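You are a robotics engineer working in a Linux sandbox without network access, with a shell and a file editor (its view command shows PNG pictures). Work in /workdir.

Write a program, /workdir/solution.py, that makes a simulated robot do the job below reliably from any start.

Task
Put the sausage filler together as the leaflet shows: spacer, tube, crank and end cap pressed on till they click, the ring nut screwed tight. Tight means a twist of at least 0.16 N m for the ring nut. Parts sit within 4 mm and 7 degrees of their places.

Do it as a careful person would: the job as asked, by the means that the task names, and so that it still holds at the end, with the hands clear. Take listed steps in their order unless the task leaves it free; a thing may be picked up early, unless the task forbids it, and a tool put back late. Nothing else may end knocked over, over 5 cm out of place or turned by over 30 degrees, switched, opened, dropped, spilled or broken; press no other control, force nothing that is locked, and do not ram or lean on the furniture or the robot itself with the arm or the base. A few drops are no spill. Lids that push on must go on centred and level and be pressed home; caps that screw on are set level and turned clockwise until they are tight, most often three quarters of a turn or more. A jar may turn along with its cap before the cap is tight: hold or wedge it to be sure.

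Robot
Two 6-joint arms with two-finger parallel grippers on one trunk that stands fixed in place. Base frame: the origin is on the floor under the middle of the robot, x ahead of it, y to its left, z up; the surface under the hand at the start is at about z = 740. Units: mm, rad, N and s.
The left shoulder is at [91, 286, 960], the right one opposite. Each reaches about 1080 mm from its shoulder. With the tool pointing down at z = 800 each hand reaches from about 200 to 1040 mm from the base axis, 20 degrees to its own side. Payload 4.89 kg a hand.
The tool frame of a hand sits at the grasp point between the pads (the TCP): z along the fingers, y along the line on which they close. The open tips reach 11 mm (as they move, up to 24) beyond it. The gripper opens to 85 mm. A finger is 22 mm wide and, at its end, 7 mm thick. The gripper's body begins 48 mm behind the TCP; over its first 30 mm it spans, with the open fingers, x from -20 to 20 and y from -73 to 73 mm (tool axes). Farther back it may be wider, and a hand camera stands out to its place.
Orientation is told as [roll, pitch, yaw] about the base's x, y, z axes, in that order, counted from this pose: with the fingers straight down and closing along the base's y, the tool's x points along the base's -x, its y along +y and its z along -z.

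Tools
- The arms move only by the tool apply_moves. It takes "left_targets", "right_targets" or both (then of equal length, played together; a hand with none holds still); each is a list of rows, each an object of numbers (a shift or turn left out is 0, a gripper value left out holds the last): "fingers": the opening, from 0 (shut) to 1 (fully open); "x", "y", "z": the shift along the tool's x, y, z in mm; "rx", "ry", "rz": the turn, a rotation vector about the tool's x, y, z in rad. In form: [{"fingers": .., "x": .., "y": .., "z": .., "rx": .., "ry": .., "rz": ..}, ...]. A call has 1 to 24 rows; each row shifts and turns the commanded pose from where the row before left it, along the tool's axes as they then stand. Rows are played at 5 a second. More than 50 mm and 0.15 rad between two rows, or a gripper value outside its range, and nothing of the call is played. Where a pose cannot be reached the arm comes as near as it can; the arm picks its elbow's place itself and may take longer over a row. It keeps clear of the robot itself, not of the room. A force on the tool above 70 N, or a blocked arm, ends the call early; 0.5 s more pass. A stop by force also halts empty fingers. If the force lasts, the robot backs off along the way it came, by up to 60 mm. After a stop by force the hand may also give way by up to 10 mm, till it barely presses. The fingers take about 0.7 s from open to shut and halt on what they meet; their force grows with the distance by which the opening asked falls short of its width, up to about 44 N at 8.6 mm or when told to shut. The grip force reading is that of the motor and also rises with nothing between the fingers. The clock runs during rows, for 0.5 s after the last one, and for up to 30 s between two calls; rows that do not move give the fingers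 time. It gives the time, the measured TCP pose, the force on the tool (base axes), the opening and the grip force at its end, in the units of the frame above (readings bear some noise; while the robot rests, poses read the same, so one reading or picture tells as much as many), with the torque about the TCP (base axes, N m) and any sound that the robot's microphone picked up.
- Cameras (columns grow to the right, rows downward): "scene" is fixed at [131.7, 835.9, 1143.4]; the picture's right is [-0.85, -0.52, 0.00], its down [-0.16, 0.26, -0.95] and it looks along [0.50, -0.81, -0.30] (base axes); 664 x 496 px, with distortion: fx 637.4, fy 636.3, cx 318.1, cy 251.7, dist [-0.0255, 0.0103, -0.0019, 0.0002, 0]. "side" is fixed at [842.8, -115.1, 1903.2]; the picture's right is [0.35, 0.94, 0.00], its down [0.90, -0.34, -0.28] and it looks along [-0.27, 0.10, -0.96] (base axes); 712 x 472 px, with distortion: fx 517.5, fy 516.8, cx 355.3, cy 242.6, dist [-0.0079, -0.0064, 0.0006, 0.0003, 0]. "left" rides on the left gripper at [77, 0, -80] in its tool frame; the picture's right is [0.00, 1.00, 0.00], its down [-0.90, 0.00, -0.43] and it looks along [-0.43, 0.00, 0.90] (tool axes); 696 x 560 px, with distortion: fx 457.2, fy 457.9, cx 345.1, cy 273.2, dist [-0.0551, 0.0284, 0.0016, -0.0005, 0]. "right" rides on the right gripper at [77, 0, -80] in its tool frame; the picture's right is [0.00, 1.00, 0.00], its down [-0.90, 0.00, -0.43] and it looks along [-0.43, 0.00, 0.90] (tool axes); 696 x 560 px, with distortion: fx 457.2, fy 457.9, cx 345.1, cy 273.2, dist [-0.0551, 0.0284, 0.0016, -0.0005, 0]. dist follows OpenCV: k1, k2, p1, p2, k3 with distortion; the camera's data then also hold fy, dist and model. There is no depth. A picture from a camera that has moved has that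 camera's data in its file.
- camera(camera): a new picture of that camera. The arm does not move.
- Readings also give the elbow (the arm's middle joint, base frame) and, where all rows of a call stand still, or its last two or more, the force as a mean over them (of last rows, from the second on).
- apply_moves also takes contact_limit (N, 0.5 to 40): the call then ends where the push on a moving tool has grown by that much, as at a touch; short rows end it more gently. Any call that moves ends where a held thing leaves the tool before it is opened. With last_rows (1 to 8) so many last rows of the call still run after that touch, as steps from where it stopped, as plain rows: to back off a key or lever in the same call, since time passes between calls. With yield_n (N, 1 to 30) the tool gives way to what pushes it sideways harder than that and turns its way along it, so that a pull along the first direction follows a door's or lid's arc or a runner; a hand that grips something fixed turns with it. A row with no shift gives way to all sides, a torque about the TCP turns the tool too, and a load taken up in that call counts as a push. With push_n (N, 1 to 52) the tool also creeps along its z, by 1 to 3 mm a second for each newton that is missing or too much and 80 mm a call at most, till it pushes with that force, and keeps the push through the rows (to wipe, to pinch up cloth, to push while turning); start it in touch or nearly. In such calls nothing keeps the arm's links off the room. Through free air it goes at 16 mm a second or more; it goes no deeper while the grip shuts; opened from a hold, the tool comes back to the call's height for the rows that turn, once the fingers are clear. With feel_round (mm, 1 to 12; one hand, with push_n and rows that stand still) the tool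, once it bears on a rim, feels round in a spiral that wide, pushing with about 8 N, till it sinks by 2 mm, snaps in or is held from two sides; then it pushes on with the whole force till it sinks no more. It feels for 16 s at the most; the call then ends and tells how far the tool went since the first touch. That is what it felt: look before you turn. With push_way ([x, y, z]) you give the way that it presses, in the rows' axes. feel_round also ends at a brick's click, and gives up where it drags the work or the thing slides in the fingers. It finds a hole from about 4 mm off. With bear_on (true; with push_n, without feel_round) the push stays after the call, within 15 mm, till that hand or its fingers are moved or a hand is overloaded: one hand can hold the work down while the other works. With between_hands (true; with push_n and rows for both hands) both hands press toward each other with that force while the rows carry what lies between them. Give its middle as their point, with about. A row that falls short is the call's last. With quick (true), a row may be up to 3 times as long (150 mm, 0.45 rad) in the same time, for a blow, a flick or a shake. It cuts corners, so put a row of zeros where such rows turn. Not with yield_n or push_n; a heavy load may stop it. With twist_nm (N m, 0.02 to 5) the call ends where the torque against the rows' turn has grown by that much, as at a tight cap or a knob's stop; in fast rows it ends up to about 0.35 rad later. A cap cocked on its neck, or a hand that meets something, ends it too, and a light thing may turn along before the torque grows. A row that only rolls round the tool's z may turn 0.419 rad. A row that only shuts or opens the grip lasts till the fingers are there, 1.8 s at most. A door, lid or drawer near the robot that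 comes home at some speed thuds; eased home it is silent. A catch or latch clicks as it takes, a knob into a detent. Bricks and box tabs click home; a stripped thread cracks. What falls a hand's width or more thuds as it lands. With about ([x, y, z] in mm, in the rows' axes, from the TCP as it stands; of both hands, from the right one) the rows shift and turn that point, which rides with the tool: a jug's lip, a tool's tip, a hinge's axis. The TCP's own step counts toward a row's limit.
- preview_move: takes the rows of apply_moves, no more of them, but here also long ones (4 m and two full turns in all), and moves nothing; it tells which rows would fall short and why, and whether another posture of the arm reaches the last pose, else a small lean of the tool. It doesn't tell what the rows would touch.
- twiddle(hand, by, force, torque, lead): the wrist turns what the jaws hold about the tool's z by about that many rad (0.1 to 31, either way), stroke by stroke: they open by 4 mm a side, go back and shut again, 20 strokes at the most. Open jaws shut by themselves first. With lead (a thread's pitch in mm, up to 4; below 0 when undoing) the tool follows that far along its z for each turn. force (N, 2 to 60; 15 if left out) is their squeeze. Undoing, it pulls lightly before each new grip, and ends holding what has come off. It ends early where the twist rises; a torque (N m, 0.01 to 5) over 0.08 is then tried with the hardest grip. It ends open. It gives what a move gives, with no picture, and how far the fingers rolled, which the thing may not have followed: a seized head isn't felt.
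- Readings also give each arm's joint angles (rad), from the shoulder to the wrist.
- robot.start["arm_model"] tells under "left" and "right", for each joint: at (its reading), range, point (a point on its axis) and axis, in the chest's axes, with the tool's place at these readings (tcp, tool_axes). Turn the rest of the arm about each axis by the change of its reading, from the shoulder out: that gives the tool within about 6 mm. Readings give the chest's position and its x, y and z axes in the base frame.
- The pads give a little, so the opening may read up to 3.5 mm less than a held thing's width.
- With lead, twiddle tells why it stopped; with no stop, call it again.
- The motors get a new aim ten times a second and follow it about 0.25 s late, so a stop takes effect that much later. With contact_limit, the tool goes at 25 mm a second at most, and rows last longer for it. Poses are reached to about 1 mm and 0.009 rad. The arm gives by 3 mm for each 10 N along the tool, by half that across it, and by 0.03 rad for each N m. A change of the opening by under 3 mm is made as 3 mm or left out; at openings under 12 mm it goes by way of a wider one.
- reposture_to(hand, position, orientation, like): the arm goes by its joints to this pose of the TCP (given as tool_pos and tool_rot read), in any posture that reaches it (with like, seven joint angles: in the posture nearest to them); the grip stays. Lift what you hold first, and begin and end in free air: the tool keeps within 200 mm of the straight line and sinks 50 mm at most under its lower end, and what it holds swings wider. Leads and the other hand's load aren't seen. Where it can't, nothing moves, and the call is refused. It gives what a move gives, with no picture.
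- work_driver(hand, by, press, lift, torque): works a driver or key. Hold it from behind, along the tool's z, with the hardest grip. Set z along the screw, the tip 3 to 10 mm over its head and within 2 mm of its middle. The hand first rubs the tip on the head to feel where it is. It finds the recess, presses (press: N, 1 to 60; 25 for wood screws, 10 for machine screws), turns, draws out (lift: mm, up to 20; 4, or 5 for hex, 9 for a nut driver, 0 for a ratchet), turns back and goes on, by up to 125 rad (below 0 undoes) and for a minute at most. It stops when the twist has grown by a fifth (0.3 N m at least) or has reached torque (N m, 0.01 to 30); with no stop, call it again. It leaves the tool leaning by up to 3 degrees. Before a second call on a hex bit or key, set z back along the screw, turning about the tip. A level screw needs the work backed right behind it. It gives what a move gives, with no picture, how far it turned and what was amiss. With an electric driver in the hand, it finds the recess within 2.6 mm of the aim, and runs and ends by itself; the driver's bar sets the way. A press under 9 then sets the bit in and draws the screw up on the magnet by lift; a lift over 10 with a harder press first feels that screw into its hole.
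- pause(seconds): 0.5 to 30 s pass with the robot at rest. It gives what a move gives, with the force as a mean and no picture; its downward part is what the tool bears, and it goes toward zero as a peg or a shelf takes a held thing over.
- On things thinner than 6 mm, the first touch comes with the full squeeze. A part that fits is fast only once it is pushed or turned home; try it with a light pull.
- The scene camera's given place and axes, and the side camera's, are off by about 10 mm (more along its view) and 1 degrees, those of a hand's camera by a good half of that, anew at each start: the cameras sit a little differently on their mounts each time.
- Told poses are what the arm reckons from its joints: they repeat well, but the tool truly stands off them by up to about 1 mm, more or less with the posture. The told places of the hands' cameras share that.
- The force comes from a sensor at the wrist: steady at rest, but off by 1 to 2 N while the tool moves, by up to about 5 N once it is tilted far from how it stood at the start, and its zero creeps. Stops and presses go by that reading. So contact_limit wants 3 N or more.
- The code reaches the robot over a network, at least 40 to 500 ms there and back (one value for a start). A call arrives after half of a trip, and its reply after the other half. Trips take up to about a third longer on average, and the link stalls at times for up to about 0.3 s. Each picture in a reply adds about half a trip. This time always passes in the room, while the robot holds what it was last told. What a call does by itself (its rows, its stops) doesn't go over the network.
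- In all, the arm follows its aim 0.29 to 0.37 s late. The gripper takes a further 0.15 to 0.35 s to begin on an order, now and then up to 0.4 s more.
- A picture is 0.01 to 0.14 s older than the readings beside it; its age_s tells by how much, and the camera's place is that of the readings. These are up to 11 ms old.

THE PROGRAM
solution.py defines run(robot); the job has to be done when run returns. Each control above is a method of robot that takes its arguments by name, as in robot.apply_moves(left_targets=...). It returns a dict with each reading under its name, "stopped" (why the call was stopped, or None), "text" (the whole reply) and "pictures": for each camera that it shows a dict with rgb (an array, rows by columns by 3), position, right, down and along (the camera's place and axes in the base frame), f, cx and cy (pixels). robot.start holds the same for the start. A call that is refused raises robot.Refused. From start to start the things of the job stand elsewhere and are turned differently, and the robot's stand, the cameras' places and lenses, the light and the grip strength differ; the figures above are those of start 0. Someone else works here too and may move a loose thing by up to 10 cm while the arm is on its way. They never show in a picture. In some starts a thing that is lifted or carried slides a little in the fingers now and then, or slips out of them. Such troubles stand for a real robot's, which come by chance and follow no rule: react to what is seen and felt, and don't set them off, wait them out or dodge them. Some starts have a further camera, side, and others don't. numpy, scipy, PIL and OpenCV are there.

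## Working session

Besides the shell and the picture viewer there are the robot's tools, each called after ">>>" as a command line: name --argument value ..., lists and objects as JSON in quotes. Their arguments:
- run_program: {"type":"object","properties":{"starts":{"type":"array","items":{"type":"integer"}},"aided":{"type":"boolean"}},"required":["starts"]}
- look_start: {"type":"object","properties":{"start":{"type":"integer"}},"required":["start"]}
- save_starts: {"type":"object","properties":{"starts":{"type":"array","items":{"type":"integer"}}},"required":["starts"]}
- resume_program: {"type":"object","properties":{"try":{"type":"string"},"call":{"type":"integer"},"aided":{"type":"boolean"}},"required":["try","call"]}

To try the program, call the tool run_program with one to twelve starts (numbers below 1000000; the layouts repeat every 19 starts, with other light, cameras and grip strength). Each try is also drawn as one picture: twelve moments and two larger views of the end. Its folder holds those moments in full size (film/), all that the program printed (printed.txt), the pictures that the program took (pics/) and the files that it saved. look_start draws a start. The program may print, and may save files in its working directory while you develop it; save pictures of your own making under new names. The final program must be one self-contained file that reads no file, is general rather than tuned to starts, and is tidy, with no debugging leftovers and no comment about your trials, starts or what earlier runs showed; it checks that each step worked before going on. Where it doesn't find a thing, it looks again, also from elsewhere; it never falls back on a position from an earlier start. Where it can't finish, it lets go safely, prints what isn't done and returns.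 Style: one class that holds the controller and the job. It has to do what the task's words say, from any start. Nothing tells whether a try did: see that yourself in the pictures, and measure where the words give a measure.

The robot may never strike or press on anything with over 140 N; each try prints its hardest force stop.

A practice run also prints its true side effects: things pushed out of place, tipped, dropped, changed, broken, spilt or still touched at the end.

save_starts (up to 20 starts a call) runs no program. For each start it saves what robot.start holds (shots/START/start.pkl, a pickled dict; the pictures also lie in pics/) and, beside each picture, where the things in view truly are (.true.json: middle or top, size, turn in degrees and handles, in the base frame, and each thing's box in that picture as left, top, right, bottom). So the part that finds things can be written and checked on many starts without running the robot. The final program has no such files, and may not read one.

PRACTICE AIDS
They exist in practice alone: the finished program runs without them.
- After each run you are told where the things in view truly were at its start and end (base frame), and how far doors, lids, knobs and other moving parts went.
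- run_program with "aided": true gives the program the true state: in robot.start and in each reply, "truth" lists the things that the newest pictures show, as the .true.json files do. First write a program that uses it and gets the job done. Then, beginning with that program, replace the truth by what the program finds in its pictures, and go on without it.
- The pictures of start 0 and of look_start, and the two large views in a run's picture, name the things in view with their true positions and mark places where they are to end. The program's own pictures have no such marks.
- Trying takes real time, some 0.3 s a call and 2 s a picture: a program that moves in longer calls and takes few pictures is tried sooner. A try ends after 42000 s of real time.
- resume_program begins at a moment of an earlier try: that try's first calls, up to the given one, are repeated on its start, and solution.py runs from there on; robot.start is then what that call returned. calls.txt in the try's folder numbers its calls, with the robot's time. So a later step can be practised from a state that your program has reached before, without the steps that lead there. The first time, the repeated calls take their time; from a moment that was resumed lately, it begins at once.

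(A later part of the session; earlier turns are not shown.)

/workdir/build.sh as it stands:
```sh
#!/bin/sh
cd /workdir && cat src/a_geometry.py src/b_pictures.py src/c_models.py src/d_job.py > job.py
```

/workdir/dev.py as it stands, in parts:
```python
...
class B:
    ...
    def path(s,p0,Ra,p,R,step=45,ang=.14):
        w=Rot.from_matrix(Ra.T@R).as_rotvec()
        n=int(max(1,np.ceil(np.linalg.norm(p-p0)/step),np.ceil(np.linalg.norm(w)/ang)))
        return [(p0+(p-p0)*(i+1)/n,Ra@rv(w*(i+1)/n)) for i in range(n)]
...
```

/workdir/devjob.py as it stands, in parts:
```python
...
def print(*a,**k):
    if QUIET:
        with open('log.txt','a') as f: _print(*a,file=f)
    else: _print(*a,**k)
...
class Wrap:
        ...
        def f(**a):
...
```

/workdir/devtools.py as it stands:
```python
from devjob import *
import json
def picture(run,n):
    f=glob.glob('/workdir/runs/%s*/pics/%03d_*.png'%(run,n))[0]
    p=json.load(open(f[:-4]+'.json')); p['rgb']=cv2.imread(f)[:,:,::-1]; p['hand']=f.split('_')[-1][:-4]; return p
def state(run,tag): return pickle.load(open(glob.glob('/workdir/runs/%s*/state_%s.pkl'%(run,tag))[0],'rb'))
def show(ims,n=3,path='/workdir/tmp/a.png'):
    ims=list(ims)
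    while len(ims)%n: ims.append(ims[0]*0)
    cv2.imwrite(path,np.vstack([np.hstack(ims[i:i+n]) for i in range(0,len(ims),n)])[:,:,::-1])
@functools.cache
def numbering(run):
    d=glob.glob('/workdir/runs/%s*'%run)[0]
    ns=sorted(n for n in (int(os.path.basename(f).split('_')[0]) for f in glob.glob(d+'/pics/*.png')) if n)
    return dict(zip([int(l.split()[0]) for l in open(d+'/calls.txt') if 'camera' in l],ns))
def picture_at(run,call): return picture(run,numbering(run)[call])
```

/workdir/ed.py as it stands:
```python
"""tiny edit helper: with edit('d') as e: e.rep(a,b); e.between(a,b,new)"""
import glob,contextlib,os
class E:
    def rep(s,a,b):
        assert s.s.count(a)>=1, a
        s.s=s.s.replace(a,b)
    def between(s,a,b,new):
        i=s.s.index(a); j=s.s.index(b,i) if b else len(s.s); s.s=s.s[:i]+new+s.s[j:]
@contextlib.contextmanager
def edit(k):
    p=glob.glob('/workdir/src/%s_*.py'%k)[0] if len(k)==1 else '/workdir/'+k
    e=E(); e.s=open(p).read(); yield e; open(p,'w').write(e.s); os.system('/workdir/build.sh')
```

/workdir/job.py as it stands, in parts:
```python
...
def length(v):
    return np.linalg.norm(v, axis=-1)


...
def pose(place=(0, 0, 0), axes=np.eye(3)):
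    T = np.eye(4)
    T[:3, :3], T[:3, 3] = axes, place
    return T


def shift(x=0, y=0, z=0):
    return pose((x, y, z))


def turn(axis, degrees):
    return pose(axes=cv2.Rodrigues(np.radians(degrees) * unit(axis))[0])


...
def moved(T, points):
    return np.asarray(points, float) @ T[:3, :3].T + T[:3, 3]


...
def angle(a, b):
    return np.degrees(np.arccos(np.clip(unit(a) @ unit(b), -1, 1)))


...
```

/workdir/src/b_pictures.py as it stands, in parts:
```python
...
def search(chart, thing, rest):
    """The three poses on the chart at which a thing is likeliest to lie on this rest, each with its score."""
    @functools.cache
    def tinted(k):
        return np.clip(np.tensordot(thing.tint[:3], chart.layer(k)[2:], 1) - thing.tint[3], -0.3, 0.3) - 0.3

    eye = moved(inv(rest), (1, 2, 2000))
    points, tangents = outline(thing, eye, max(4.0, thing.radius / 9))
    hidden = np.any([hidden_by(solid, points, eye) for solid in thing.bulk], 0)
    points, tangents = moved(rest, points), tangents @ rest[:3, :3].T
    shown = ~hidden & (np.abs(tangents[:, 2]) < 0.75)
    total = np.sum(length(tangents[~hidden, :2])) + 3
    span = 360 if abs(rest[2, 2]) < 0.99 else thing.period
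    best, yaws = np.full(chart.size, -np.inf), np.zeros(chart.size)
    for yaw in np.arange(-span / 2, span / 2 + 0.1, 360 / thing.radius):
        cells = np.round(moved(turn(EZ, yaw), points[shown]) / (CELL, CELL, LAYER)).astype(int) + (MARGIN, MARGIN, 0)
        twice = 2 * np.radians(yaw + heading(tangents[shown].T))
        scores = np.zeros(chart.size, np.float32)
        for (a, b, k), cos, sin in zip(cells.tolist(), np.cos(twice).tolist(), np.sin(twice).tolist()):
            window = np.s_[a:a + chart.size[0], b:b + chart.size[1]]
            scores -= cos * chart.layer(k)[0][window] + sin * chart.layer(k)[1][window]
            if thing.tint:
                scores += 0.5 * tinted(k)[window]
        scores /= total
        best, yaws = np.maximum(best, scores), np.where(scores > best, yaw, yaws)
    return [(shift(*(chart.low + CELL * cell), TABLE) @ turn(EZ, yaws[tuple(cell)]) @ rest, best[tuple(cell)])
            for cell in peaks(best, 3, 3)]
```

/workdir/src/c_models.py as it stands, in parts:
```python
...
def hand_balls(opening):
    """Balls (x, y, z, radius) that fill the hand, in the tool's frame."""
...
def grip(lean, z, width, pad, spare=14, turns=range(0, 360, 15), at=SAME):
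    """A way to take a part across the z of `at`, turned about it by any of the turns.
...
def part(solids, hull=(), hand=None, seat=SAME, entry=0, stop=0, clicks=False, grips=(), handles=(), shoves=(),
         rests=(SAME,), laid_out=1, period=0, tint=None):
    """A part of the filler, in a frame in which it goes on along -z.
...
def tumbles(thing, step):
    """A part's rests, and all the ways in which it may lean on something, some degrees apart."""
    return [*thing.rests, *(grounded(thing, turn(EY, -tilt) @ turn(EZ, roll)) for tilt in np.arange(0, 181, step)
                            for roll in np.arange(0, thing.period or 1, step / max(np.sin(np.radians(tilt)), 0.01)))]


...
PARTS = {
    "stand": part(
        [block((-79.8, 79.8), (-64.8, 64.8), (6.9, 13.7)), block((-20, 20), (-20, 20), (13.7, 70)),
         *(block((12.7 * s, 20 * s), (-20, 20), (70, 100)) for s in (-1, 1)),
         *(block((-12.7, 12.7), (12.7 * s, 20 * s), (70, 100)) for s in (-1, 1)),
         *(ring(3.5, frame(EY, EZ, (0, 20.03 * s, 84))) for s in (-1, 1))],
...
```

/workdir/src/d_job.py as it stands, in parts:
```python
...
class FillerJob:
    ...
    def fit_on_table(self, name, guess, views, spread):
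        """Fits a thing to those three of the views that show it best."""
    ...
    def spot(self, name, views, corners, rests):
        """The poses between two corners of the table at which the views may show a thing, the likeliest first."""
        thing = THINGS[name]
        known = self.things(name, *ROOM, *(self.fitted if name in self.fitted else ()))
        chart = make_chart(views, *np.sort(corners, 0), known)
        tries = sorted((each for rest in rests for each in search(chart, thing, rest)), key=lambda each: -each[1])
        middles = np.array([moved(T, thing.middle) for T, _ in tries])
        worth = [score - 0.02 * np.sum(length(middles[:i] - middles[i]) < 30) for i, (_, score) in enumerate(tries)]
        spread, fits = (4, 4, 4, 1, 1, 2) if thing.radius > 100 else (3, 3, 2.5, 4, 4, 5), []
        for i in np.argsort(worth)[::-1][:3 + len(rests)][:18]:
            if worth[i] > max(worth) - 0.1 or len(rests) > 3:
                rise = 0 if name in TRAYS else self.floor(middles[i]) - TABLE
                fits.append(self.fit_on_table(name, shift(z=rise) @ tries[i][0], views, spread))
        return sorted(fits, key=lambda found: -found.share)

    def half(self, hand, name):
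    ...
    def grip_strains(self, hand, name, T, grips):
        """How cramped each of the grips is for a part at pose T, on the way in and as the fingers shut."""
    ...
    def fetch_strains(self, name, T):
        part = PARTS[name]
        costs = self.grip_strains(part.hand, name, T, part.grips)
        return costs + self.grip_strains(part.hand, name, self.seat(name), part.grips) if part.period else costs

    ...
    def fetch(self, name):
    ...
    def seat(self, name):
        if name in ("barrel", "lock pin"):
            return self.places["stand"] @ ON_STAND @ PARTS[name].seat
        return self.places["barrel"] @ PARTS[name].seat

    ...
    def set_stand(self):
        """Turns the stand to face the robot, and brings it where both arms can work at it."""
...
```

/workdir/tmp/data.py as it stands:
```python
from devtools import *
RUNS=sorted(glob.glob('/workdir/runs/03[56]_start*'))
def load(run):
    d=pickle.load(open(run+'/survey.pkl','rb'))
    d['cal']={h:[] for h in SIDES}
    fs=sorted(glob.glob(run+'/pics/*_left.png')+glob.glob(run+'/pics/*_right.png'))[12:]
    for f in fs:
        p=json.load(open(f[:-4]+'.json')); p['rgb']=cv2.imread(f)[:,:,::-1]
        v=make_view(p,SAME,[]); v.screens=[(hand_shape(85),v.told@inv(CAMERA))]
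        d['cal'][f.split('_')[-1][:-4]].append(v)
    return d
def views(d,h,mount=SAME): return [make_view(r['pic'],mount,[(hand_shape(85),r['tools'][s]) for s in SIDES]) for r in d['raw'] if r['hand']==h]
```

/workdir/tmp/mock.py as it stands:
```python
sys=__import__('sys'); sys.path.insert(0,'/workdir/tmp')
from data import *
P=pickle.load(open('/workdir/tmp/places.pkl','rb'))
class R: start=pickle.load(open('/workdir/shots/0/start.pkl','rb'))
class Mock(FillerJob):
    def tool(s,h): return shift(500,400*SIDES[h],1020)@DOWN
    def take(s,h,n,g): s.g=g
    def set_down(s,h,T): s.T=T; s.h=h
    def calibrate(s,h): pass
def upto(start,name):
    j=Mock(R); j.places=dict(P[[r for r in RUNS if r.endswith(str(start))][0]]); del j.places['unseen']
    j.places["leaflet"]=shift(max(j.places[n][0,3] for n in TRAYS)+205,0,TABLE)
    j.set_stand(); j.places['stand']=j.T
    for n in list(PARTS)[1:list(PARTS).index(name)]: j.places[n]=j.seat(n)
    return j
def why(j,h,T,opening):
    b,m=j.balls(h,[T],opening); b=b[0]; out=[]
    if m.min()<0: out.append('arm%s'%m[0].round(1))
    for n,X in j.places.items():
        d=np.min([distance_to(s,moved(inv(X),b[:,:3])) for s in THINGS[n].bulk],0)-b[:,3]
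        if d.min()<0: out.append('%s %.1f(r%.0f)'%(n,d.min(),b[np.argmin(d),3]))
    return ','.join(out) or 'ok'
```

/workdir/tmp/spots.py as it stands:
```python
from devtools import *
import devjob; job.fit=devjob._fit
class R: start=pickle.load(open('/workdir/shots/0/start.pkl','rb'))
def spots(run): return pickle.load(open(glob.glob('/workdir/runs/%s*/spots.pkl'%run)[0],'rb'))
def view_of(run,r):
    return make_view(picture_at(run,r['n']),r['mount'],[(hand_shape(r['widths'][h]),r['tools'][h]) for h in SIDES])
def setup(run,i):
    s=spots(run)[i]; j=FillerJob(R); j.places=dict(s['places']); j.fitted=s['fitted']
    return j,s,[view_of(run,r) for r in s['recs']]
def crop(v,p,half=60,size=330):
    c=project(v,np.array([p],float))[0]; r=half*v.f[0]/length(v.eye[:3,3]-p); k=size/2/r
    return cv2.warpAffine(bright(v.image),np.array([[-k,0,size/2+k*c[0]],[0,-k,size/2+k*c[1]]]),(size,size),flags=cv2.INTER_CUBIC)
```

```bash
cd /workdir; cat > /tmp/e.py <<'EOF'
from ed import *
with edit('b') as e:
    e.rep("max(4.0, thing.radius / 9))\n    hidden", "max(4.0, thing.radius / 14))\n    hidden")
    e.rep("""    shown = ~hidden & (np.abs(tangents[:, 2]) < 0.75)
    total = np.sum(length(tangents[~hidden, :2])) + 3
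""","""    shown = ~hidden & (np.abs(tangents[:, 2]) < 0.75)
    level = 1 - tangents[shown, 2] ** 2
    total = np.sum(1 - tangents[~hidden, 2] ** 2) + 3
""")
    e.rep("""        for (a, b, k), cos, sin in zip(cells.tolist(), np.cos(twice).tolist(), np.sin(twice).tolist()):
""","""        for (a, b, k), (cos, sin) in zip(cells.tolist(), (level * [np.cos(twice), np.sin(twice)]).T.tolist()):
""")
with edit('d') as e:
    e.rep("""        return sorted(fits, key=lambda found: -found.share)
""","""        best = max(fits, key=lambda found: found.share).pose
        pivot = shift(*moved(best, thing.middle))
        for yaw in (0,) if thing.radius > 100 else (-6, 0, 6):
            fits.append(self.fit_on_table(name, pivot @ turn(EZ, yaw) @ inv(pivot) @ best, views, spread))
        return sorted(fits, key=lambda found: -found.share)
""")
EOF
./py /tmp/e.py; ./py tmp/t6.py
```

```text
19 gre:67/9 ora:65/8 sta:58/8 gre:76/1 ora:69/2 loc:50/2 aug:64/1 bar:79/1 hop:74/1 spa:83/2 rin:79/2 thr:84/1 end:76/1 pus:66/1 tub:80/1 cra:74(50)/1 16s
20 gre:75/2 ora:57/12 sta:72/1 gre:74/2 ora:65/3 loc:64/1 aug:67/2 bar:84/0 hop:82/1 spa:84/1 rin:79/1 thr:86/1 end:81/1 pus:76/1 tub:90/1 cra:80/0 15s
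21 gre:80/5 ora:65/7 sta:66/4 gre:79/1 ora:66/2 loc:65/1 aug:70/1 bar:82/1 hop:85/1 spa:85/1 rin:83/1 thr:86/1 end:79/1 pus:79/1 tub:86/1 cra:73(51)/2 16s
22 gre:79/4 ora:50(47)/10 sta:74/5 gre:81/1 ora:65(53)/1 loc:68/1 aug:73/2 bar:75/1 hop:82/1 spa:87/1 rin:81/0 thr:81/1 end:73/0 pus:71/1 tub:83(60)/1 cra:78/1 17s
23 gre:77/5 ora:65/7 sta:62/8 gre:75/2 ora:64/1 loc:66/1 aug:68/0 bar:80/2 hop:79/1 spa:87/0 rin:83/0 thr:82/2 end:79/1 pus:72/2 tub:85/1 cra:83/2 14s
24 gre:78/2 ora:67/5 sta:79/3 gre:81/1 ora:74/1 loc:65/1 aug:71/1 bar:78/0 hop:78/1 spa:86/0 rin:82/1 thr:83/1 end:74/1 pus:73/1 tub:86/0 cra:74/1 15s
25 gre:79/6 ora:64(43)/4 sta:70/5 gre:78/2 ora:61/3 loc:64/1 aug:64/3 bar:69/1 hop:71/2 spa:81/3 rin:79/3 thr:74/1 end:68/1 pus:69/1 tub:81/3 cra:63/3 15s
26 gre:73/3 ora:76/13 sta:69/3 gre:74/2 ora:77/2 loc:66/0 aug:61/2 bar:83/1 hop:83/1 spa:77/1 rin:82/1 thr:85/2 end:84/2 pus:79/2 tub:81(38)/1 cra:77(64)/2 16s
27 gre:83/3 ora:62/8 sta:66/4 gre:84/2 ora:70/1 loc:69/2 aug:70/3 bar:79/1 hop:84/1 spa:86/2 rin:83/2 thr:84/2 end:77/1 pus:73(57)/1 tub:89/2 cra:85(55)/2 16s
28 gre:80/5 ora:61(53)/8 sta:58/5 gre:83/1 ora:63/1 loc:68/1 aug:74/1 bar:80/0 hop:80/0 spa:86/1 rin:82/1 thr:81/0 end:81/1 pus:75/1 tub:84/1 cra:73/1 16s
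29 gre:67/9 ora:66/7 sta:64/8 gre:73/0 ora:72/2 loc:59/1 aug:56/1 bar:76/1 hop:76/1 spa:75/2[t0~4] rin:75/1 thr:83/1 end:77/1 pus:74/1 tub:75/1 cra:69(39)/3 16s
30 gre:73/7 ora:65/6 sta:66/5 gre:77/1 ora:67/1 loc:67/0 aug:71/1 bar:78/1 hop:80/1 spa:81/0 rin:79/1 thr:79/2 end:78/1 pus:70/1 tub:80/1 cra:82(60)/2 17s
31 gre:75/5 ora:59/2 sta:67/7 gre:81/1 ora:69/1 loc:63/1 aug:68/2 bar:78/1 hop:75/1 spa:83/1 rin:83/1 thr:81/1 end:78/0 pus:66/1 tub:87/2 cra:66(48)/2 16s
32 gre:77/4 ora:64/2 sta:65/3 gre:77/1 ora:69/2 loc:51/1 aug:70/1 bar:80/1 hop:81/1 spa:86/1 rin:83/1 thr:85/0 end:81/0 pus:77/1 tub:88/1 cra:73(63)/0 16s
33 gre:70/6 ora:70/8 sta:57/7 gre:71/1 ora:71/3 loc:62/1 aug:60/1 bar:76/2 hop:73/1 spa:83/1 rin:81/1 thr:82/1 end:75/1 pus:79/1 tub:80(33)/0 cra:83(44)/2 17s
34 gre:75/4 ora:68/3 sta:68/2 gre:78/1 ora:69/1 loc:65/1 aug:70/1 bar:79/1 hop:80/1 spa:84/1 rin:80/0 thr:81/1 end:73/1 pus:66/1 tub:86/1 cra:69(51)/2 16s
35 gre:78/3 ora:62/6 sta:67/3 gre:83/2 ora:63/2 loc:66/1 aug:69/1 bar:74/1 hop:71/0 spa:86/1 rin:84/1 thr:80/1 end:72/0 pus:68/1 tub:85/1 cra:66/4 16s
36 gre:81/6 ora:76/4 sta:75/5 gre:83/2 ora:74/1 loc:66/1 aug:72/1 bar:78/0 hop:72/1 spa:88/2 rin:82/2 thr:79/1 end:73/1 pus:68/1 tub:83/2 cra:74(50)/1 16s
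37 gre:68/10 ora:60/7 sta:61/8 gre:72/0 ora:64/2 loc:62/1 aug:64/1 bar:73/2 hop:72/3 spa:79/1 rin:70/2 thr:76/2 end:77/2 pus:72/2 tub:75/1 cra:75(60)/2 15s
```

```bash
cd /workdir; ./py tmp/t7.py
```

```text
19 stand l0 bar:0/0 loc:2/0 aug:0/0 spa:0/0 tub:1/0 rin:0/0 thr:0/0 cra:(re 1+0)1/0 push[0.0, 1.0, 1.0] end:0/0 hop:0/0 pus:0/0 6s
20 stand l0 bar:0/0 loc:1/0 aug:0/0 spa:0/0 tub:0/0 rin:0/0 thr:0/0 cra:(re 0+0)1/0 push[0.0, 1.0, 1.0] end:0/0 hop:0/0 pus:0/0 7s
21 stand l1 bar:1/0 loc:0/0 aug:0/0 spa:0/0 tub:1/0 rin:0/0 thr:0/0 cra:(re 3+0)1/0 push[0.0, 1.0, 1.0] end:0/0 hop:0/0 pus:0/0 6s
22 stand l0 bar:1/0 loc:0/0 aug:1/0 spa:0/0 tub:2/0 rin:1/0 thr:0/0 cra:(re 0+1)1/0 push[0.0, 1.0, 1.0] end:0/0 hop:0/0 pus:0/0 8s
23 stand r0 bar:0/0 loc:1/0 aug:0/0 spa:0/0 tub:1/0 rin:0/0 thr:0/0 cra:1/0 push[0.0, 1.0, 1.0] end:0/0 hop:0/0 pus:0/0 1s
24 stand r0 bar:0/0 loc:0/0 aug:0/0 spa:0/0 tub:1/0 rin:0/0 thr:0/0 cra:(re 0+0)1/0 push[0.0, 0.0, 1.0] end:0/0 hop:0/0 pus:0/0 7s
25 stand r0 bar:1/0 loc:0/0 aug:1/0 spa:0/0 tub:1/0 rin:0/0 thr:1/0 cra:(re 0+0)1/0 push[0.0, 1.0, 1.0] end:0/0 hop:0/0 pus:0/0 8s
26 stand l1 bar:1/0 loc:0/0 aug:1/0 spa:0/0 tub:1/0 rin:0/0 thr:0/0 cra:(re 0+0)1/0 push[0.0, 1.0, 1.0] end:3/0 hop:0/0 pus:0/0 6s
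27 stand r0 bar:0/0 loc:1/0 aug:0/0 spa:0/0 tub:0/0 rin:0/0 thr:0/0 cra:1/0 push[0.0, 0.0, 1.0] end:0/0 hop:0/0 pus:0/0 1s
28 stand l0 bar:0/0 loc:1/0 aug:0/0 spa:0/0 tub:3/0 rin:0/0 thr:2/0 cra:(re 1+1)1/0 push[0.0, 1.0, 1.0] end:0/0 hop:0/0 pus:0/0 6s
29 stand l0 bar:1/0 loc:1/0 aug:1/0 spa:0/0 tub:1/0 rin:0/0 thr:0/0 cra:NONEinf/0 push[1.0, 1.0, 1.0] end:1/0 hop:0/0 pus:0/0 1s
30 stand l0 bar:0/0 loc:1/0 aug:1/0 spa:0/0 tub:1/0 rin:0/0 thr:3/0 cra:(re 1+1)inf/0 push[1.0, 1.0, 1.0] end:0/0 hop:0/0 pus:0/0 4s
31 stand l0 bar:0/0 loc:1/0 aug:0/0 spa:0/0 tub:0/0 rin:0/0 thr:2/0 cra:(re 0+0)1/0 push[0.0, 1.0, 1.0] end:0/0 hop:0/0 pus:0/0 7s
32 stand r0 bar:0/0 loc:2/0 aug:0/0 spa:0/0 tub:1/0 rin:0/0 thr:0/0 cra:(re 1+1)inf/0 push[0.0, 1.0, 1.0] end:0/0 hop:0/0 pus:0/0 4s
33 stand r0 bar:1/0 loc:0/0 aug:0/0 spa:0/0 tub:1/0 rin:0/0 thr:1/0 cra:1/0 push[0.0, 1.0, 1.0] end:0/0 hop:0/0 pus:0/0 1s
34 stand l0 bar:0/0 loc:1/0 aug:0/0 spa:0/0 tub:1/0 rin:0/0 thr:0/0 cra:(re 0+0)1/0 push[0.0, 1.0, 1.0] end:0/0 hop:0/0 pus:0/0 7s
35 stand r0 bar:0/0 loc:1/0 aug:1/0 spa:0/0 tub:1/0 rin:0/0 thr:0/0 cra:(re 1+1)1/0 push[0.0, 1.0, 1.0] end:0/0 hop:0/0 pus:0/0 7s
36 stand r1 bar:1/0 loc:0/0 aug:1/0 spa:0/0 tub:1/0 rin:1/0 thr:1/0 cra:(re 3+1)1/0 push[0.0, 1.0, 1.0] end:1/0 hop:0/0 pus:0/1 5s
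37 stand r1 bar:1/0 loc:0/0 aug:1/0 spa:0/0 tub:5/0 rin:1/0 thr:0/0 cra:(re 1+0)1/0 push[0.0, 0.0, 0.0] end:1/0 hop:0/0 pus:0/0 7s
```

```bash
cd /workdir; cat > tmp/t10.py <<'EOF'
sys=__import__('sys'); sys.path.insert(0,'/workdir/tmp')
from spots import *
import multiprocessing as mp
cv2.setNumThreads(1)
def one(a):
    run,i=a; j,s,V=setup(run,i); n=s['name']; t0=time.time(); p=PARTS[n]
    wide=np.ptp(np.array(s['corners'],float),axis=0).max()>100
    r=j.spot(n,V,s['corners'],tumbles(p,(45 if p.period else 22.5) if wide else 15))
    t=s['truth']
    return '%s #%d %s %s '%(run,i,n,'wide' if wide else 'close')+' '.join('%.2f(%.0f,%.0f,%.0f t%.0f)'%(f.share,*moved(f.pose,p.middle),angle(f.pose[:3,2],EZ)) for f in r[:4])+(' TRUE %s t%s'%(t['centre'],t['tilt']) if t else '')+' %.0fs'%(time.time()-t0)
cases=[('047_start53',i) for i in (10,71,77,93)]+[('047_start54',i) for i in (2,3,4,23,24,68,71,135)]
for l in mp.Pool(2).imap(one,cases): print(l)
EOF
./py tmp/t10.py
```

```text
047_start53 #10 auger wide 0.52(891,582,757 t90) 0.50(890,582,757 t90) 0.50(890,582,757 t90) 0.49(890,581,757 t90) TRUE [802.0, 367.0, 767.0] t90 7s
047_start53 #71 crank wide 0.79(694,-579,752 t86) 0.79(694,-579,752 t86) 0.79(694,-579,752 t86) 0.78(694,-579,752 t86) TRUE [695.0, -578.0, 752.0] t86 18s
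047_start53 #77 pusher wide 0.72(581,-193,765 t82) 0.72(581,-193,765 t82) 0.72(581,-193,765 t82) 0.72(581,-193,765 t82) TRUE [582.0, -192.0, 765.0] t82 6s
047_start53 #93 barrel close 0.71(650,-161,766 t93) 0.71(650,-161,766 t93) 0.71(650,-161,766 t93) 0.68(650,-162,766 t93) TRUE [651.0, -161.0, 767.0] t90 21s
047_start54 #2 ring nut wide 0.78(837,603,772 t109) 0.78(837,603,773 t109) 0.78(837,603,772 t109) 0.78(601,248,759 t0) TRUE [601.0, 248.0, 759.0] t0 5s
047_start54 #3 ring nut close 0.42(485,430,770 t90) 0.42(485,431,770 t90) 0.41(485,430,770 t90) 0.41(485,430,770 t90) TRUE [601.0, 248.0, 759.0] t0 4s
047_start54 #4 ring nut close 0.40(826,669,776 t105) 0.40(826,670,776 t105) 0.39(826,670,775 t105) 0.39(800,665,770 t90) TRUE [601.0, 248.0, 759.0] t0 4s
047_start54 #23 lock pin close 0.80(601,179,756 t95) 0.80(601,179,756 t95) 0.77(601,179,756 t95) 0.75(601,179,756 t95) TRUE [601.0, 179.0, 757.0] t95 4s
047_start54 #24 auger wide 0.76(819,173,763 t85) 0.76(818,173,763 t84) 0.71(820,173,762 t87) 0.71(820,172,761 t87) TRUE [819.0, 173.0, 762.0] t96 6s
047_start54 #68 end cap close 0.81(692,-255,753 t0) 0.81(692,-255,753 t0) 0.81(692,-255,753 t0) 0.81(692,-255,753 t0) TRUE [692.0, -256.0, 753.0] t0 3s
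047_start54 #71 crank wide 0.78(677,-281,774 t0) 0.77(677,-281,774 t0) 0.77(677,-281,774 t0) 0.77(677,-281,774 t0) TRUE [550.0, -278.0, 756.0] t86 17s
047_start54 #135 barrel wide 0.71(842,-388,776 t80) 0.71(842,-388,776 t80) 0.71(842,-388,776 t80) 0.66(842,-388,775 t81) TRUE [773.0, -274.0, 807.0] t90 29s
```

```bash
cd /workdir; cat > tmp/t11.py <<'EOF'
sys=__import__('sys'); sys.path.insert(0,'/workdir/tmp')
from mock import *
for st in (29,30,32):
    j=upto(st,'crank'); T=j.places['crank']; p=PARTS['crank']
    print(st,moved(T,p.middle),T[:3,0],T[:3,2])
    for g in p.handles:
        X=T@g.tool
        if X[2,2]<-0.3: print('  dip %.0f rank %d'%(angle(X[:3,2],-EZ),g.rank),why(j,'right',X,g.opening),'|',why(j,'right',X@shift(z=-70),g.opening),'| shut',why(j,'right',X,g.width))
EOF
./py tmp/t11.py 2>&1 | head -100
```

```text
29 [ 601.28 -270.33  755.85] [ 0.43 -0.9  -0.06] [-0.9  -0.44  0.07]
  dip 54 rank 0 table -3.5(r27),orange tray -1.9(r3) | ok | shut table -3.5(r27),orange tray -3.0(r3)
  dip 52 rank 0 table -3.5(r27),orange tray -1.2(r3) | ok | shut table -3.5(r27),orange tray -3.7(r3)
  dip 51 rank 0 table -3.5(r27),orange tray -0.0(r3) | ok | shut table -3.5(r27),orange tray -2.1(r3)
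  dip 51 rank 0 table -3.5(r27),orange tray -0.4(r7) | ok | shut table -3.5(r27),orange tray -2.5(r3)
  dip 53 rank 0 table -3.5(r27),orange tray -5.3(r7) | ok | shut table -3.5(r27),orange tray -3.6(r7)
  dip 46 rank 0 orange tray -2.6(r3) | ok | shut orange tray -3.3(r3)
  dip 43 rank 0 orange tray -1.3(r3) | ok | shut orange tray -3.7(r3)
  dip 41 rank 0 orange tray -0.4(r3) | ok | shut orange tray -2.4(r3)
  dip 41 rank 0 ok | ok | shut orange tray -2.6(r3)
  dip 43 rank 0 orange tray -3.6(r7) | ok | shut orange tray -1.7(r7)
  dip 38 rank 0 orange tray -3.7(r3) | ok | shut orange tray -3.5(r3)
  dip 33 rank 0 orange tray -2.5(r3) | ok | shut orange tray -3.0(r3)
  dip 31 rank 0 orange tray -0.7(r3) | ok | shut orange tray -2.7(r3)
  dip 32 rank 0 ok | ok | shut orange tray -2.5(r3)
  dip 35 rank 0 orange tray -2.2(r7) | ok | shut orange tray -0.1(r3)
  dip 31 rank 0 orange tray -4.0(r3) | ok | shut orange tray -3.7(r3)
  dip 25 rank 0 orange tray -3.5(r3) | ok | shut orange tray -2.3(r3)
  dip 21 rank 0 orange tray -1.0(r3) | ok | shut orange tray -3.0(r3)
  dip 22 rank 0 ok | ok | shut orange tray -2.2(r3)
  dip 26 rank 0 orange tray -0.9(r7) | ok | shut ok
  dip 24 rank 3 orange tray -3.6(r3) | ok | shut orange tray -3.3(r3)
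  dip 14 rank 1 orange tray -4.2(r3) | ok | shut orange tray -3.0(r3)
  dip 5 rank 1 orange tray -3.5(r3) | ok | shut orange tray -3.4(r3)
  dip 8 rank 1 orange tray -0.1(r3) | ok | shut orange tray -1.0(r3)
  dip 17 rank 1 orange tray -0.4(r3) | ok | shut ok
  dip 24 rank 3 orange tray -3.1(r3) | ok | shut orange tray -4.2(r3)
  dip 14 rank 1 orange tray -2.0(r3) | ok | shut orange tray -3.3(r3)
  dip 5 rank 1 orange tray -1.5(r3) | ok | shut orange tray -3.2(r3)
  dip 8 rank 1 orange tray -3.1(r3) | ok | shut orange tray -1.1(r3)
  dip 17 rank 1 orange tray -3.3(r3) | ok | shut ok
  dip 64 rank 0 table -27.8(r68),orange tray -3.8(r3) | arm[12.1  3.2 -2.1  5.3  8.5] | shut table -27.8(r68),orange tray -6.2(r7)
30 [ 593.63 -109.67  755.85] [-1.   -0.02 -0.06] [-0.03  1.    0.07]
  dip 54 rank 0 table -3.5(r27) | ok | shut table -3.5(r27),orange tray -3.9(r3)
  dip 52 rank 0 table -3.5(r27) | ok | shut table -3.5(r27),orange tray -4.0(r3)
  dip 51 rank 0 table -3.5(r27) | ok | shut table -3.5(r27),orange tray -3.8(r3)
  dip 51 rank 0 table -3.5(r27),ring nut -5.3(r68) | ok | shut table -3.5(r27),orange tray -2.8(r3),ring nut -5.3(r68)
  dip 53 rank 0 table -3.5(r27),orange tray -1.4(r3),auger -9.5(r68),barrel -18.6(r68),spacer -22.0(r68),ring nut -30.4(r68),tube -22.5(r68) | ok | shut table -3.5(r27),orange tray -0.4(r3),auger -9.5(r68),barrel -18.6(r68),spacer -22.0(r68),ring nut -30.4(r68),tube -22.5(r68)
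  dip 46 rank 0 ok | ok | shut orange tray -3.8(r3)
  dip 43 rank 0 ok | ok | shut orange tray -3.9(r3)
  dip 41 rank 0 ok | ok | shut orange tray -3.7(r3)
  dip 41 rank 0 barrel -3.5(r68) | ok | shut orange tray -2.7(r3),barrel -3.5(r68)
  dip 43 rank 0 orange tray -1.2(r3),auger -2.5(r68),barrel -30.4(r68),spacer -7.0(r68),ring nut -15.5(r68),tube -4.3(r68) | barrel -3.2(r44) | shut orange tray -0.3(r3),auger -2.5(r68),barrel -30.4(r68),spacer -7.0(r68),ring nut -15.5(r68),tube -4.3(r68)
  dip 38 rank 0 ok | ok | shut orange tray -4.0(r3)
  dip 33 rank 0 ok | ok | shut orange tray -4.1(r3)
  dip 31 rank 0 ok | ok | shut orange tray -3.7(r3)
  dip 32 rank 0 barrel -6.3(r68) | ok | shut orange tray -2.5(r3),barrel -6.3(r68)
  dip 35 rank 0 orange tray -0.9(r3),barrel -38.1(r68) | barrel -7.2(r44) | shut orange tray -0.1(r3),barrel -38.1(r68)
  dip 31 rank 0 ok | ok | shut orange tray -4.0(r3)
  dip 25 rank 0 ok | ok | shut orange tray -4.1(r3)
  dip 21 rank 0 ok | ok | shut orange tray -3.7(r3)
  dip 22 rank 0 ok | ok | shut orange tray -2.2(r3)
  dip 26 rank 0 orange tray -0.5(r3),barrel -13.8(r68) | ok | shut barrel -13.8(r68)
  dip 24 rank 3 ok | ok | shut orange tray -3.8(r3)
  dip 14 rank 1 ok | ok | shut orange tray -4.0(r3)
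  dip 5 rank 1 ok | ok | shut orange tray -4.0(r3)
  dip 8 rank 1 ok | ok | shut orange tray -2.2(r3)
  dip 17 rank 1 orange tray -0.4(r3) | ok | shut ok
  dip 24 rank 3 ok | ok | shut orange tray -3.5(r3)
  dip 14 rank 1 ok | ok | shut orange tray -4.1(r3)
  dip 5 rank 1 ok | ok | shut orange tray -3.8(r3)
  dip 8 rank 1 ok | ok | shut orange tray -1.5(r3)
  dip 17 rank 1 ok | ok | shut ok
  dip 64 rank 0 table -21.1(r11),orange tray -9.3(r11),stand -11.8(r27),barrel -18.6(r68) | arm[-1.4 16.8 22.8  6.3  4.8],stand -30.5(r27),lock pin -5.2(r27),barrel -15.7(r27),thrust collar -0.5(r11) | shut table -19.0(r11),orange tray -9.3(r11),stand -11.8(r27),barrel -18.6(r68)
32 [ 658.27 -224.14  755.85] [-0.1   0.99 -0.06] [0.99 0.1  0.07]
  dip 54 rank 0 table -3.5(r27),orange tray -15.5(r27) | arm[-1.1 16.5 27.8  6.9  1. ],leaflet -16.8(r68) | shut table -3.5(r27),orange tray -15.5(r27)
  dip 52 rank 0 table -3.5(r27),orange tray -15.5(r27) | arm[-0.8 16.2 27.9  7.   0.4],leaflet -13.9(r68) | shut table -3.5(r27),orange tray -15.5(r27)
  dip 51 rank 0 arm[ 0.8 14.5 25.4  7.  -0.3],table -3.5(r27),orange tray -15.5(r27) | arm[-0.6 16.  28.1  7.  -0.3],leaflet -14.2(r68) | shut arm[ 0.8 14.5 25.4  7.  -0.3],table -3.5(r27),orange tray -15.5(r27)
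  dip 51 rank 0 arm[ 1.  14.4 25.5  7.  -0.3],table -3.5(r27),orange tray -15.5(r27) | arm[-0.5 15.8 28.2  7.  -0.3],leaflet -17.7(r68) | shut arm[ 1.  14.4 25.5  7.  -0.3],table -3.5(r27),orange tray -15.5(r27)
  dip 53 rank 0 table -3.5(r27),orange tray -15.5(r27) | arm[-0.4 15.7 28.4  6.9  0.4],leaflet -24.4(r68) | shut table -3.5(r27),orange tray -15.5(r27)
  dip 46 rank 0 orange tray -1.5(r3) | arm[-0.  15.4 25.7  6.8  1. ] | shut orange tray -2.8(r3)
  dip 43 rank 0 ok | ok | shut orange tray -2.6(r3)
  dip 41 rank 0 arm[ 1.9 13.5 23.7  7.  -0.3] | arm[ 0.6 14.8 26.   7.  -0.3] | shut arm[ 1.9 13.5 23.7  7.  -0.3],orange tray -2.4(r3)
  dip 41 rank 0 arm[ 2.1 13.3 23.9  7.  -0.4] | arm[ 0.8 14.6 26.2  7.  -0.4] | shut arm[ 2.1 13.3 23.9  7.  -0.4],orange tray -2.7(r3)
  dip 43 rank 0 orange tray -1.2(r3) | ok | shut orange tray -0.3(r3)
  dip 38 rank 0 orange tray -1.4(r3) | ok | shut orange tray -2.8(r3)
  dip 33 rank 0 ok | ok | shut orange tray -2.8(r3)
  dip 31 rank 0 arm[ 3.  12.4 21.9  7.  -0.3] | arm[ 1.9 13.5 23.7  7.  -0.3] | shut arm[ 3.  12.4 21.9  7.  -0.3],orange tray -2.5(r3)
  dip 32 rank 0 arm[ 3.2 12.1 22.1  6.9 -0.4] | arm[ 2.2 13.2 23.9  7.  -0.4] | shut arm[ 3.2 12.1 22.1  6.9 -0.4],orange tray -2.5(r3)
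  dip 35 rank 0 orange tray -0.9(r3) | ok | shut orange tray -0.1(r3)
  dip 31 rank 0 orange tray -1.2(r3) | ok | shut orange tray -2.8(r3)
  dip 25 rank 0 ok | ok | shut orange tray -2.3(r3)
  dip 21 rank 0 arm[ 4.2 11.2 19.8  7.  -0.3] | arm[ 3.3 12.1 21.1  7.  -0.3] | shut arm[ 4.2 11.2 19.8  7.  -0.3],orange tray -2.6(r3)
  dip 22 rank 0 arm[ 4.4 10.9 20.   6.9 -0.5] | arm[ 3.6 11.8 21.3  6.9 -0.5] | shut arm[ 4.4 10.9 20.   6.9 -0.5],orange tray -2.2(r3)
  dip 26 rank 0 orange tray -0.5(r3) | ok | shut ok
  dip 24 rank 3 orange tray -2.3(r3) | auger -3.3(r11) | shut orange tray -2.9(r3)
  dip 14 rank 1 arm[ 6.8  8.6 14.   6.7 -0. ],orange tray -1.1(r3) | ok | shut arm[ 6.8  8.6 14.   6.7 -0. ],orange tray -2.1(r3)
  dip 5 rank 1 arm[ 7.2  8.2 14.2  7.  -0.3],orange tray -0.4(r3) | arm[ 7.   8.4 14.   7.  -0.3] | shut arm[ 7.2  8.2 14.2  7.  -0.3],orange tray -2.7(r3)
  dip 8 rank 1 arm[ 7.5  7.9 14.5  6.9 -0.6] | arm[ 7.4  8.  14.3  6.9 -0.6] | shut arm[ 7.5  7.9 14.5  6.9 -0.6],orange tray -1.3(r3)
  dip 17 rank 1 arm[ 7.7  7.7 14.7  6.6 -0.4],orange tray -0.4(r3) | arm[ 7.6  7.7 14.6  6.6 -0.2] | shut arm[ 7.7  7.7 14.7  6.6 -0.4]
  dip 24 rank 3 orange tray -1.3(r3) | auger -10.4(r11) | shut orange tray -3.0(r3)
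  dip 14 rank 1 orange tray -0.0(r3) | ok | shut orange tray -3.1(r3)
  dip 5 rank 1 ok | ok | shut orange tray -3.1(r3)
  dip 8 rank 1 ok | ok | shut orange tray -1.3(r3)
  dip 17 rank 1 ok | ok | shut ok
  dip 64 rank 0 table -21.1(r11),orange tray -18.4(r27) | leaflet -26.2(r68) | shut table -19.0(r11),orange tray -18.4(r27)
```

```bash
cd /workdir; cat > tmp/t11.py <<'EOF'
sys=__import__('sys'); sys.path.insert(0,'/workdir/tmp')
from mock import *
j=upto(32,'crank'); T=j.places['crank']; p=PARTS['crank']
for g in p.handles:
    X=T@g.tool
    if X[2,2]<-0.3 and 30<angle(X[:3,2],-EZ)<45:
        print('point',moved(T,g.point),'tcp',X[:3,3],'x',X[:3,0],'y',X[:3,1],g.width,g.opening,[ (moved(X,hand_balls(o)[:,:3])[:,2]-hand_balls(o)[:,3]).min().round(1) for o in (g.opening,g.width)])
print(j.places['orange tray'])
EOF
./py tmp/t11.py 2>&1 | head -100; grep -n '"crank": part' -A12 tmp/src_v2/c_models.py
```

```text
point [ 664.55 -186.36  754.29] tcp [ 672.78 -181.54  771.39] x [ 0.77 -0.09 -0.64] y [ 0.08 -0.97  0.23] 21 35 [np.float64(743.8), np.float64(744.6)]
point [ 664.55 -186.36  754.29] tcp [ 673.05 -184.44  771.82] x [ 0.75  0.03 -0.65] y [ 0.1  -0.99  0.06] 21 35 [np.float64(747.3), np.float64(746.9)]
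point [ 664.55 -186.36  754.29] tcp [ 673.36 -187.38  771.74] x [ 0.74  0.16 -0.65] y [ 0.11 -0.99 -0.11] 21 35 [np.float64(746.2), np.float64(746.2)]
point [ 664.55 -186.36  754.29] tcp [ 673.7  -190.25  771.16] x [ 0.73  0.28 -0.63] y [ 0.12 -0.95 -0.28] 21 35 [np.float64(742.8), np.float64(744.0)]
point [ 664.55 -186.36  754.29] tcp [ 669.34 -178.5   771.57] x [ 0.87 -0.14 -0.47] y [ 0.07 -0.91  0.4 ] 21 35 [np.float64(740.9), np.float64(742.8)]
point [ 664.55 -186.36  754.29] tcp [ 669.59 -181.53  772.58] x [ 0.87 -0.05 -0.5 ] y [ 0.08 -0.97  0.23] 21 35 [np.float64(744.1), np.float64(744.8)]
point [ 664.55 -186.36  754.29] tcp [ 669.88 -184.68  773.05] x [ 0.86  0.05 -0.51] y [ 0.1  -0.99  0.06] 21 35 [np.float64(747.6), np.float64(747.1)]
point [ 664.55 -186.36  754.29] tcp [ 670.21 -187.87  772.97] x [ 0.85  0.15 -0.51] y [ 0.11 -0.99 -0.11] 21 35 [np.float64(746.6), np.float64(746.4)]
point [ 664.55 -186.36  754.29] tcp [ 670.58 -190.98  772.33] x [ 0.83  0.25 -0.49] y [ 0.12 -0.95 -0.28] 21 35 [np.float64(743.1), np.float64(744.2)]
point [ 664.55 -186.36  754.29] tcp [ 665.98 -178.49  772.16] x [ 0.94 -0.07 -0.32] y [ 0.07 -0.91  0.4 ] 21 35 [np.float64(741.2), np.float64(743.0)]
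[[   1.      0.      0.    658.74]
 [  -0.      1.      0.   -304.48]
 [   0.      0.      1.    740.  ]
 [   0.      0.      0.      1.  ]]
159:    "crank": part(
160-        [lathe([(5.1, 0), (12, 0), (12, 13.5), (5.1, 13.5)]), block((10, 84), (-6, 6), (1, 9)),
161-         lathe([(0, 9), (6.7, 9), (10.4, 41), (9.1, 57), (7, 60), (0, 60)], HANDLE, soft=(2, 3, 4))],
162-        hand="right", seat=at_rear(55.5) @ turn(EZ, 180), entry=24, period=360, clicks=True,
163-        rests=[SAME, turn(EY, 3.5) @ turn(EX, 86), turn(EY, 3.5) @ turn(EX, -86)],
164-        grips=grip(44, 1.8, 24, CORNER, 14, (150, 165, 180, 195, 210)),
165-        handles=[g for lean in (35, 45, 55, 65, 90, -90)
166-                 for g in grip(lean, 40, 21, (5, 5), 14, (70, 80, 90, 100, 110, 250, 260, 270, 280, 290), HANDLE)]),
167-    "end cap": part(
168-        [lathe([(0, 0), (11, 0), (11, 16), (9, 18), (0, 18)])],
169-        hand="right", seat=at_rear(70), entry=9, clicks=True, grips=grip(44, 3, 22, CORNER),
170-        shoves=grip(44, 18, 0, CORNER), tint=(-0.33, -0.33, -0.33, -4.3)),
171-    "hopper": part(
```

```bash
cd /workdir; cat > /tmp/e.py <<'EOF'
from ed import *
with edit('c') as e:
    e.between("        handles=[g for lean in (35, 45, 55, 65, 90, -90)",'    "end cap": part(',"""        handles=[*(g for lean in (35, 45, 55, 65, 90, -90) for side in (90, 270)
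                   for g in grip(lean, 40, 21, (5, 5), 14, range(side - 20, side + 21, 10), HANDLE)),
                 *(g for roll, width in ((0, 12), (90, 8), (180, 12), (270, 8)) for lean in (0, 25)
                   for g in grip(lean, 0, width, (0, 2), 14, (0, 180), shift(40, 0, 5) @ turn(EX, roll)))]),
""")
EOF
./py /tmp/e.py; cat > tmp/t7.py <<'EOF'
sys=__import__('sys'); sys.path.insert(0,'/workdir/tmp')
from mock import *
class M2(Mock):
    def take(s,h,n,g): s.g=g; s.n=n; s.line+=' [%s %s w%.0f c%.0f]'%(h[0],n[:3],g.width,s.grip_strains(h,n,s.places[n],[g])[0]) if s.loud else ''
    def set_down(s,h,T): s.places[s.n]=T; s.line+='->t%.0f'%angle(T[:3,2],EZ)
    def park(s,h): pass
def one(run):
    j=M2(R); j.places=dict(P[run]); del j.places['unseen']; j.line=run[-2:]; t0=time.time(); j.loud=True
    j.places["leaflet"]=shift(max(j.places[n][0,3] for n in TRAYS)+205,0,TABLE)
    j.set_stand()
    for n in list(PARTS)[1:]:
        p=PARTS[n]; c=j.fetch_strains(n,j.places[n]).min(); j.loud=c>3
        try: j.fetch(n)
        except Trouble as t: j.line+=' NONE '+n
        j.places[n]=j.seat(n); j.fitted.append(n)
    return j.line+' %.0fs'%(time.time()-t0)
import multiprocessing as mp
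for line in mp.Pool(2).imap(one,RUNS): print(line)
EOF
./py tmp/t7.py
```

```text
19 [l sta w40 c0]->t0 [r cra w21 c1]->t0 [r cra w24 c0] 7s
20 [l sta w40 c0]->t0 [r cra w21 c0]->t0 [r cra w24 c1] 8s
21 [l sta w40 c1]->t0 [r cra w21 c3]->t0 [r cra w24 c0] 7s
22 [l sta w40 c0]->t0 [r cra w21 c0]->t0 [r cra w24 c0] 9s
23 [r sta w40 c0]->t0 1s
24 [r sta w40 c0]->t0 [r cra w21 c0]->t0 [r cra w24 c0] 8s
25 [r sta w40 c0]->t0 [r cra w21 c0]->t0 [r cra w24 c0] 9s
26 [l sta w40 c1]->t0 [r cra w21 c0]->t0 [r cra w24 c0] 7s
27 [r sta w40 c0]->t0 1s
28 [l sta w40 c0]->t0 [r cra w21 c1]->t0 [r cra w24 c1] 7s
29 [l sta w40 c0]->t0 [r cra w8 c0]->t86 [r cra w21 c0]->t0 [r cra w24 c0] 9s
30 [l sta w40 c0]->t0 [r thr w26 c3] [r cra w8 c0]->t86 [r cra w21 c0]->t0 [r cra w24 c1] 14s
31 [l sta w40 c0]->t0 [r cra w21 c0]->t0 [r cra w24 c1] 8s
32 [r sta w40 c0]->t0 [r cra w8 c0]->t86 [r cra w21 c0]->t0 [r cra w24 c1] 13s
33 [r sta w40 c0]->t0 1s
34 [l sta w40 c0]->t0 [r cra w21 c0]->t0 [r cra w24 c1] 8s
35 [r sta w40 c0]->t0 [r cra w21 c1]->t0 [r cra w24 c0] 8s
36 [r sta w40 c1]->t0 [r cra w21 c3]->t0 [r cra w24 c1] 7s
37 [r sta w40 c1]->t0 [l tub w26 c5] [r cra w21 c1]->t0 [r cra w24 c0] 8s
```

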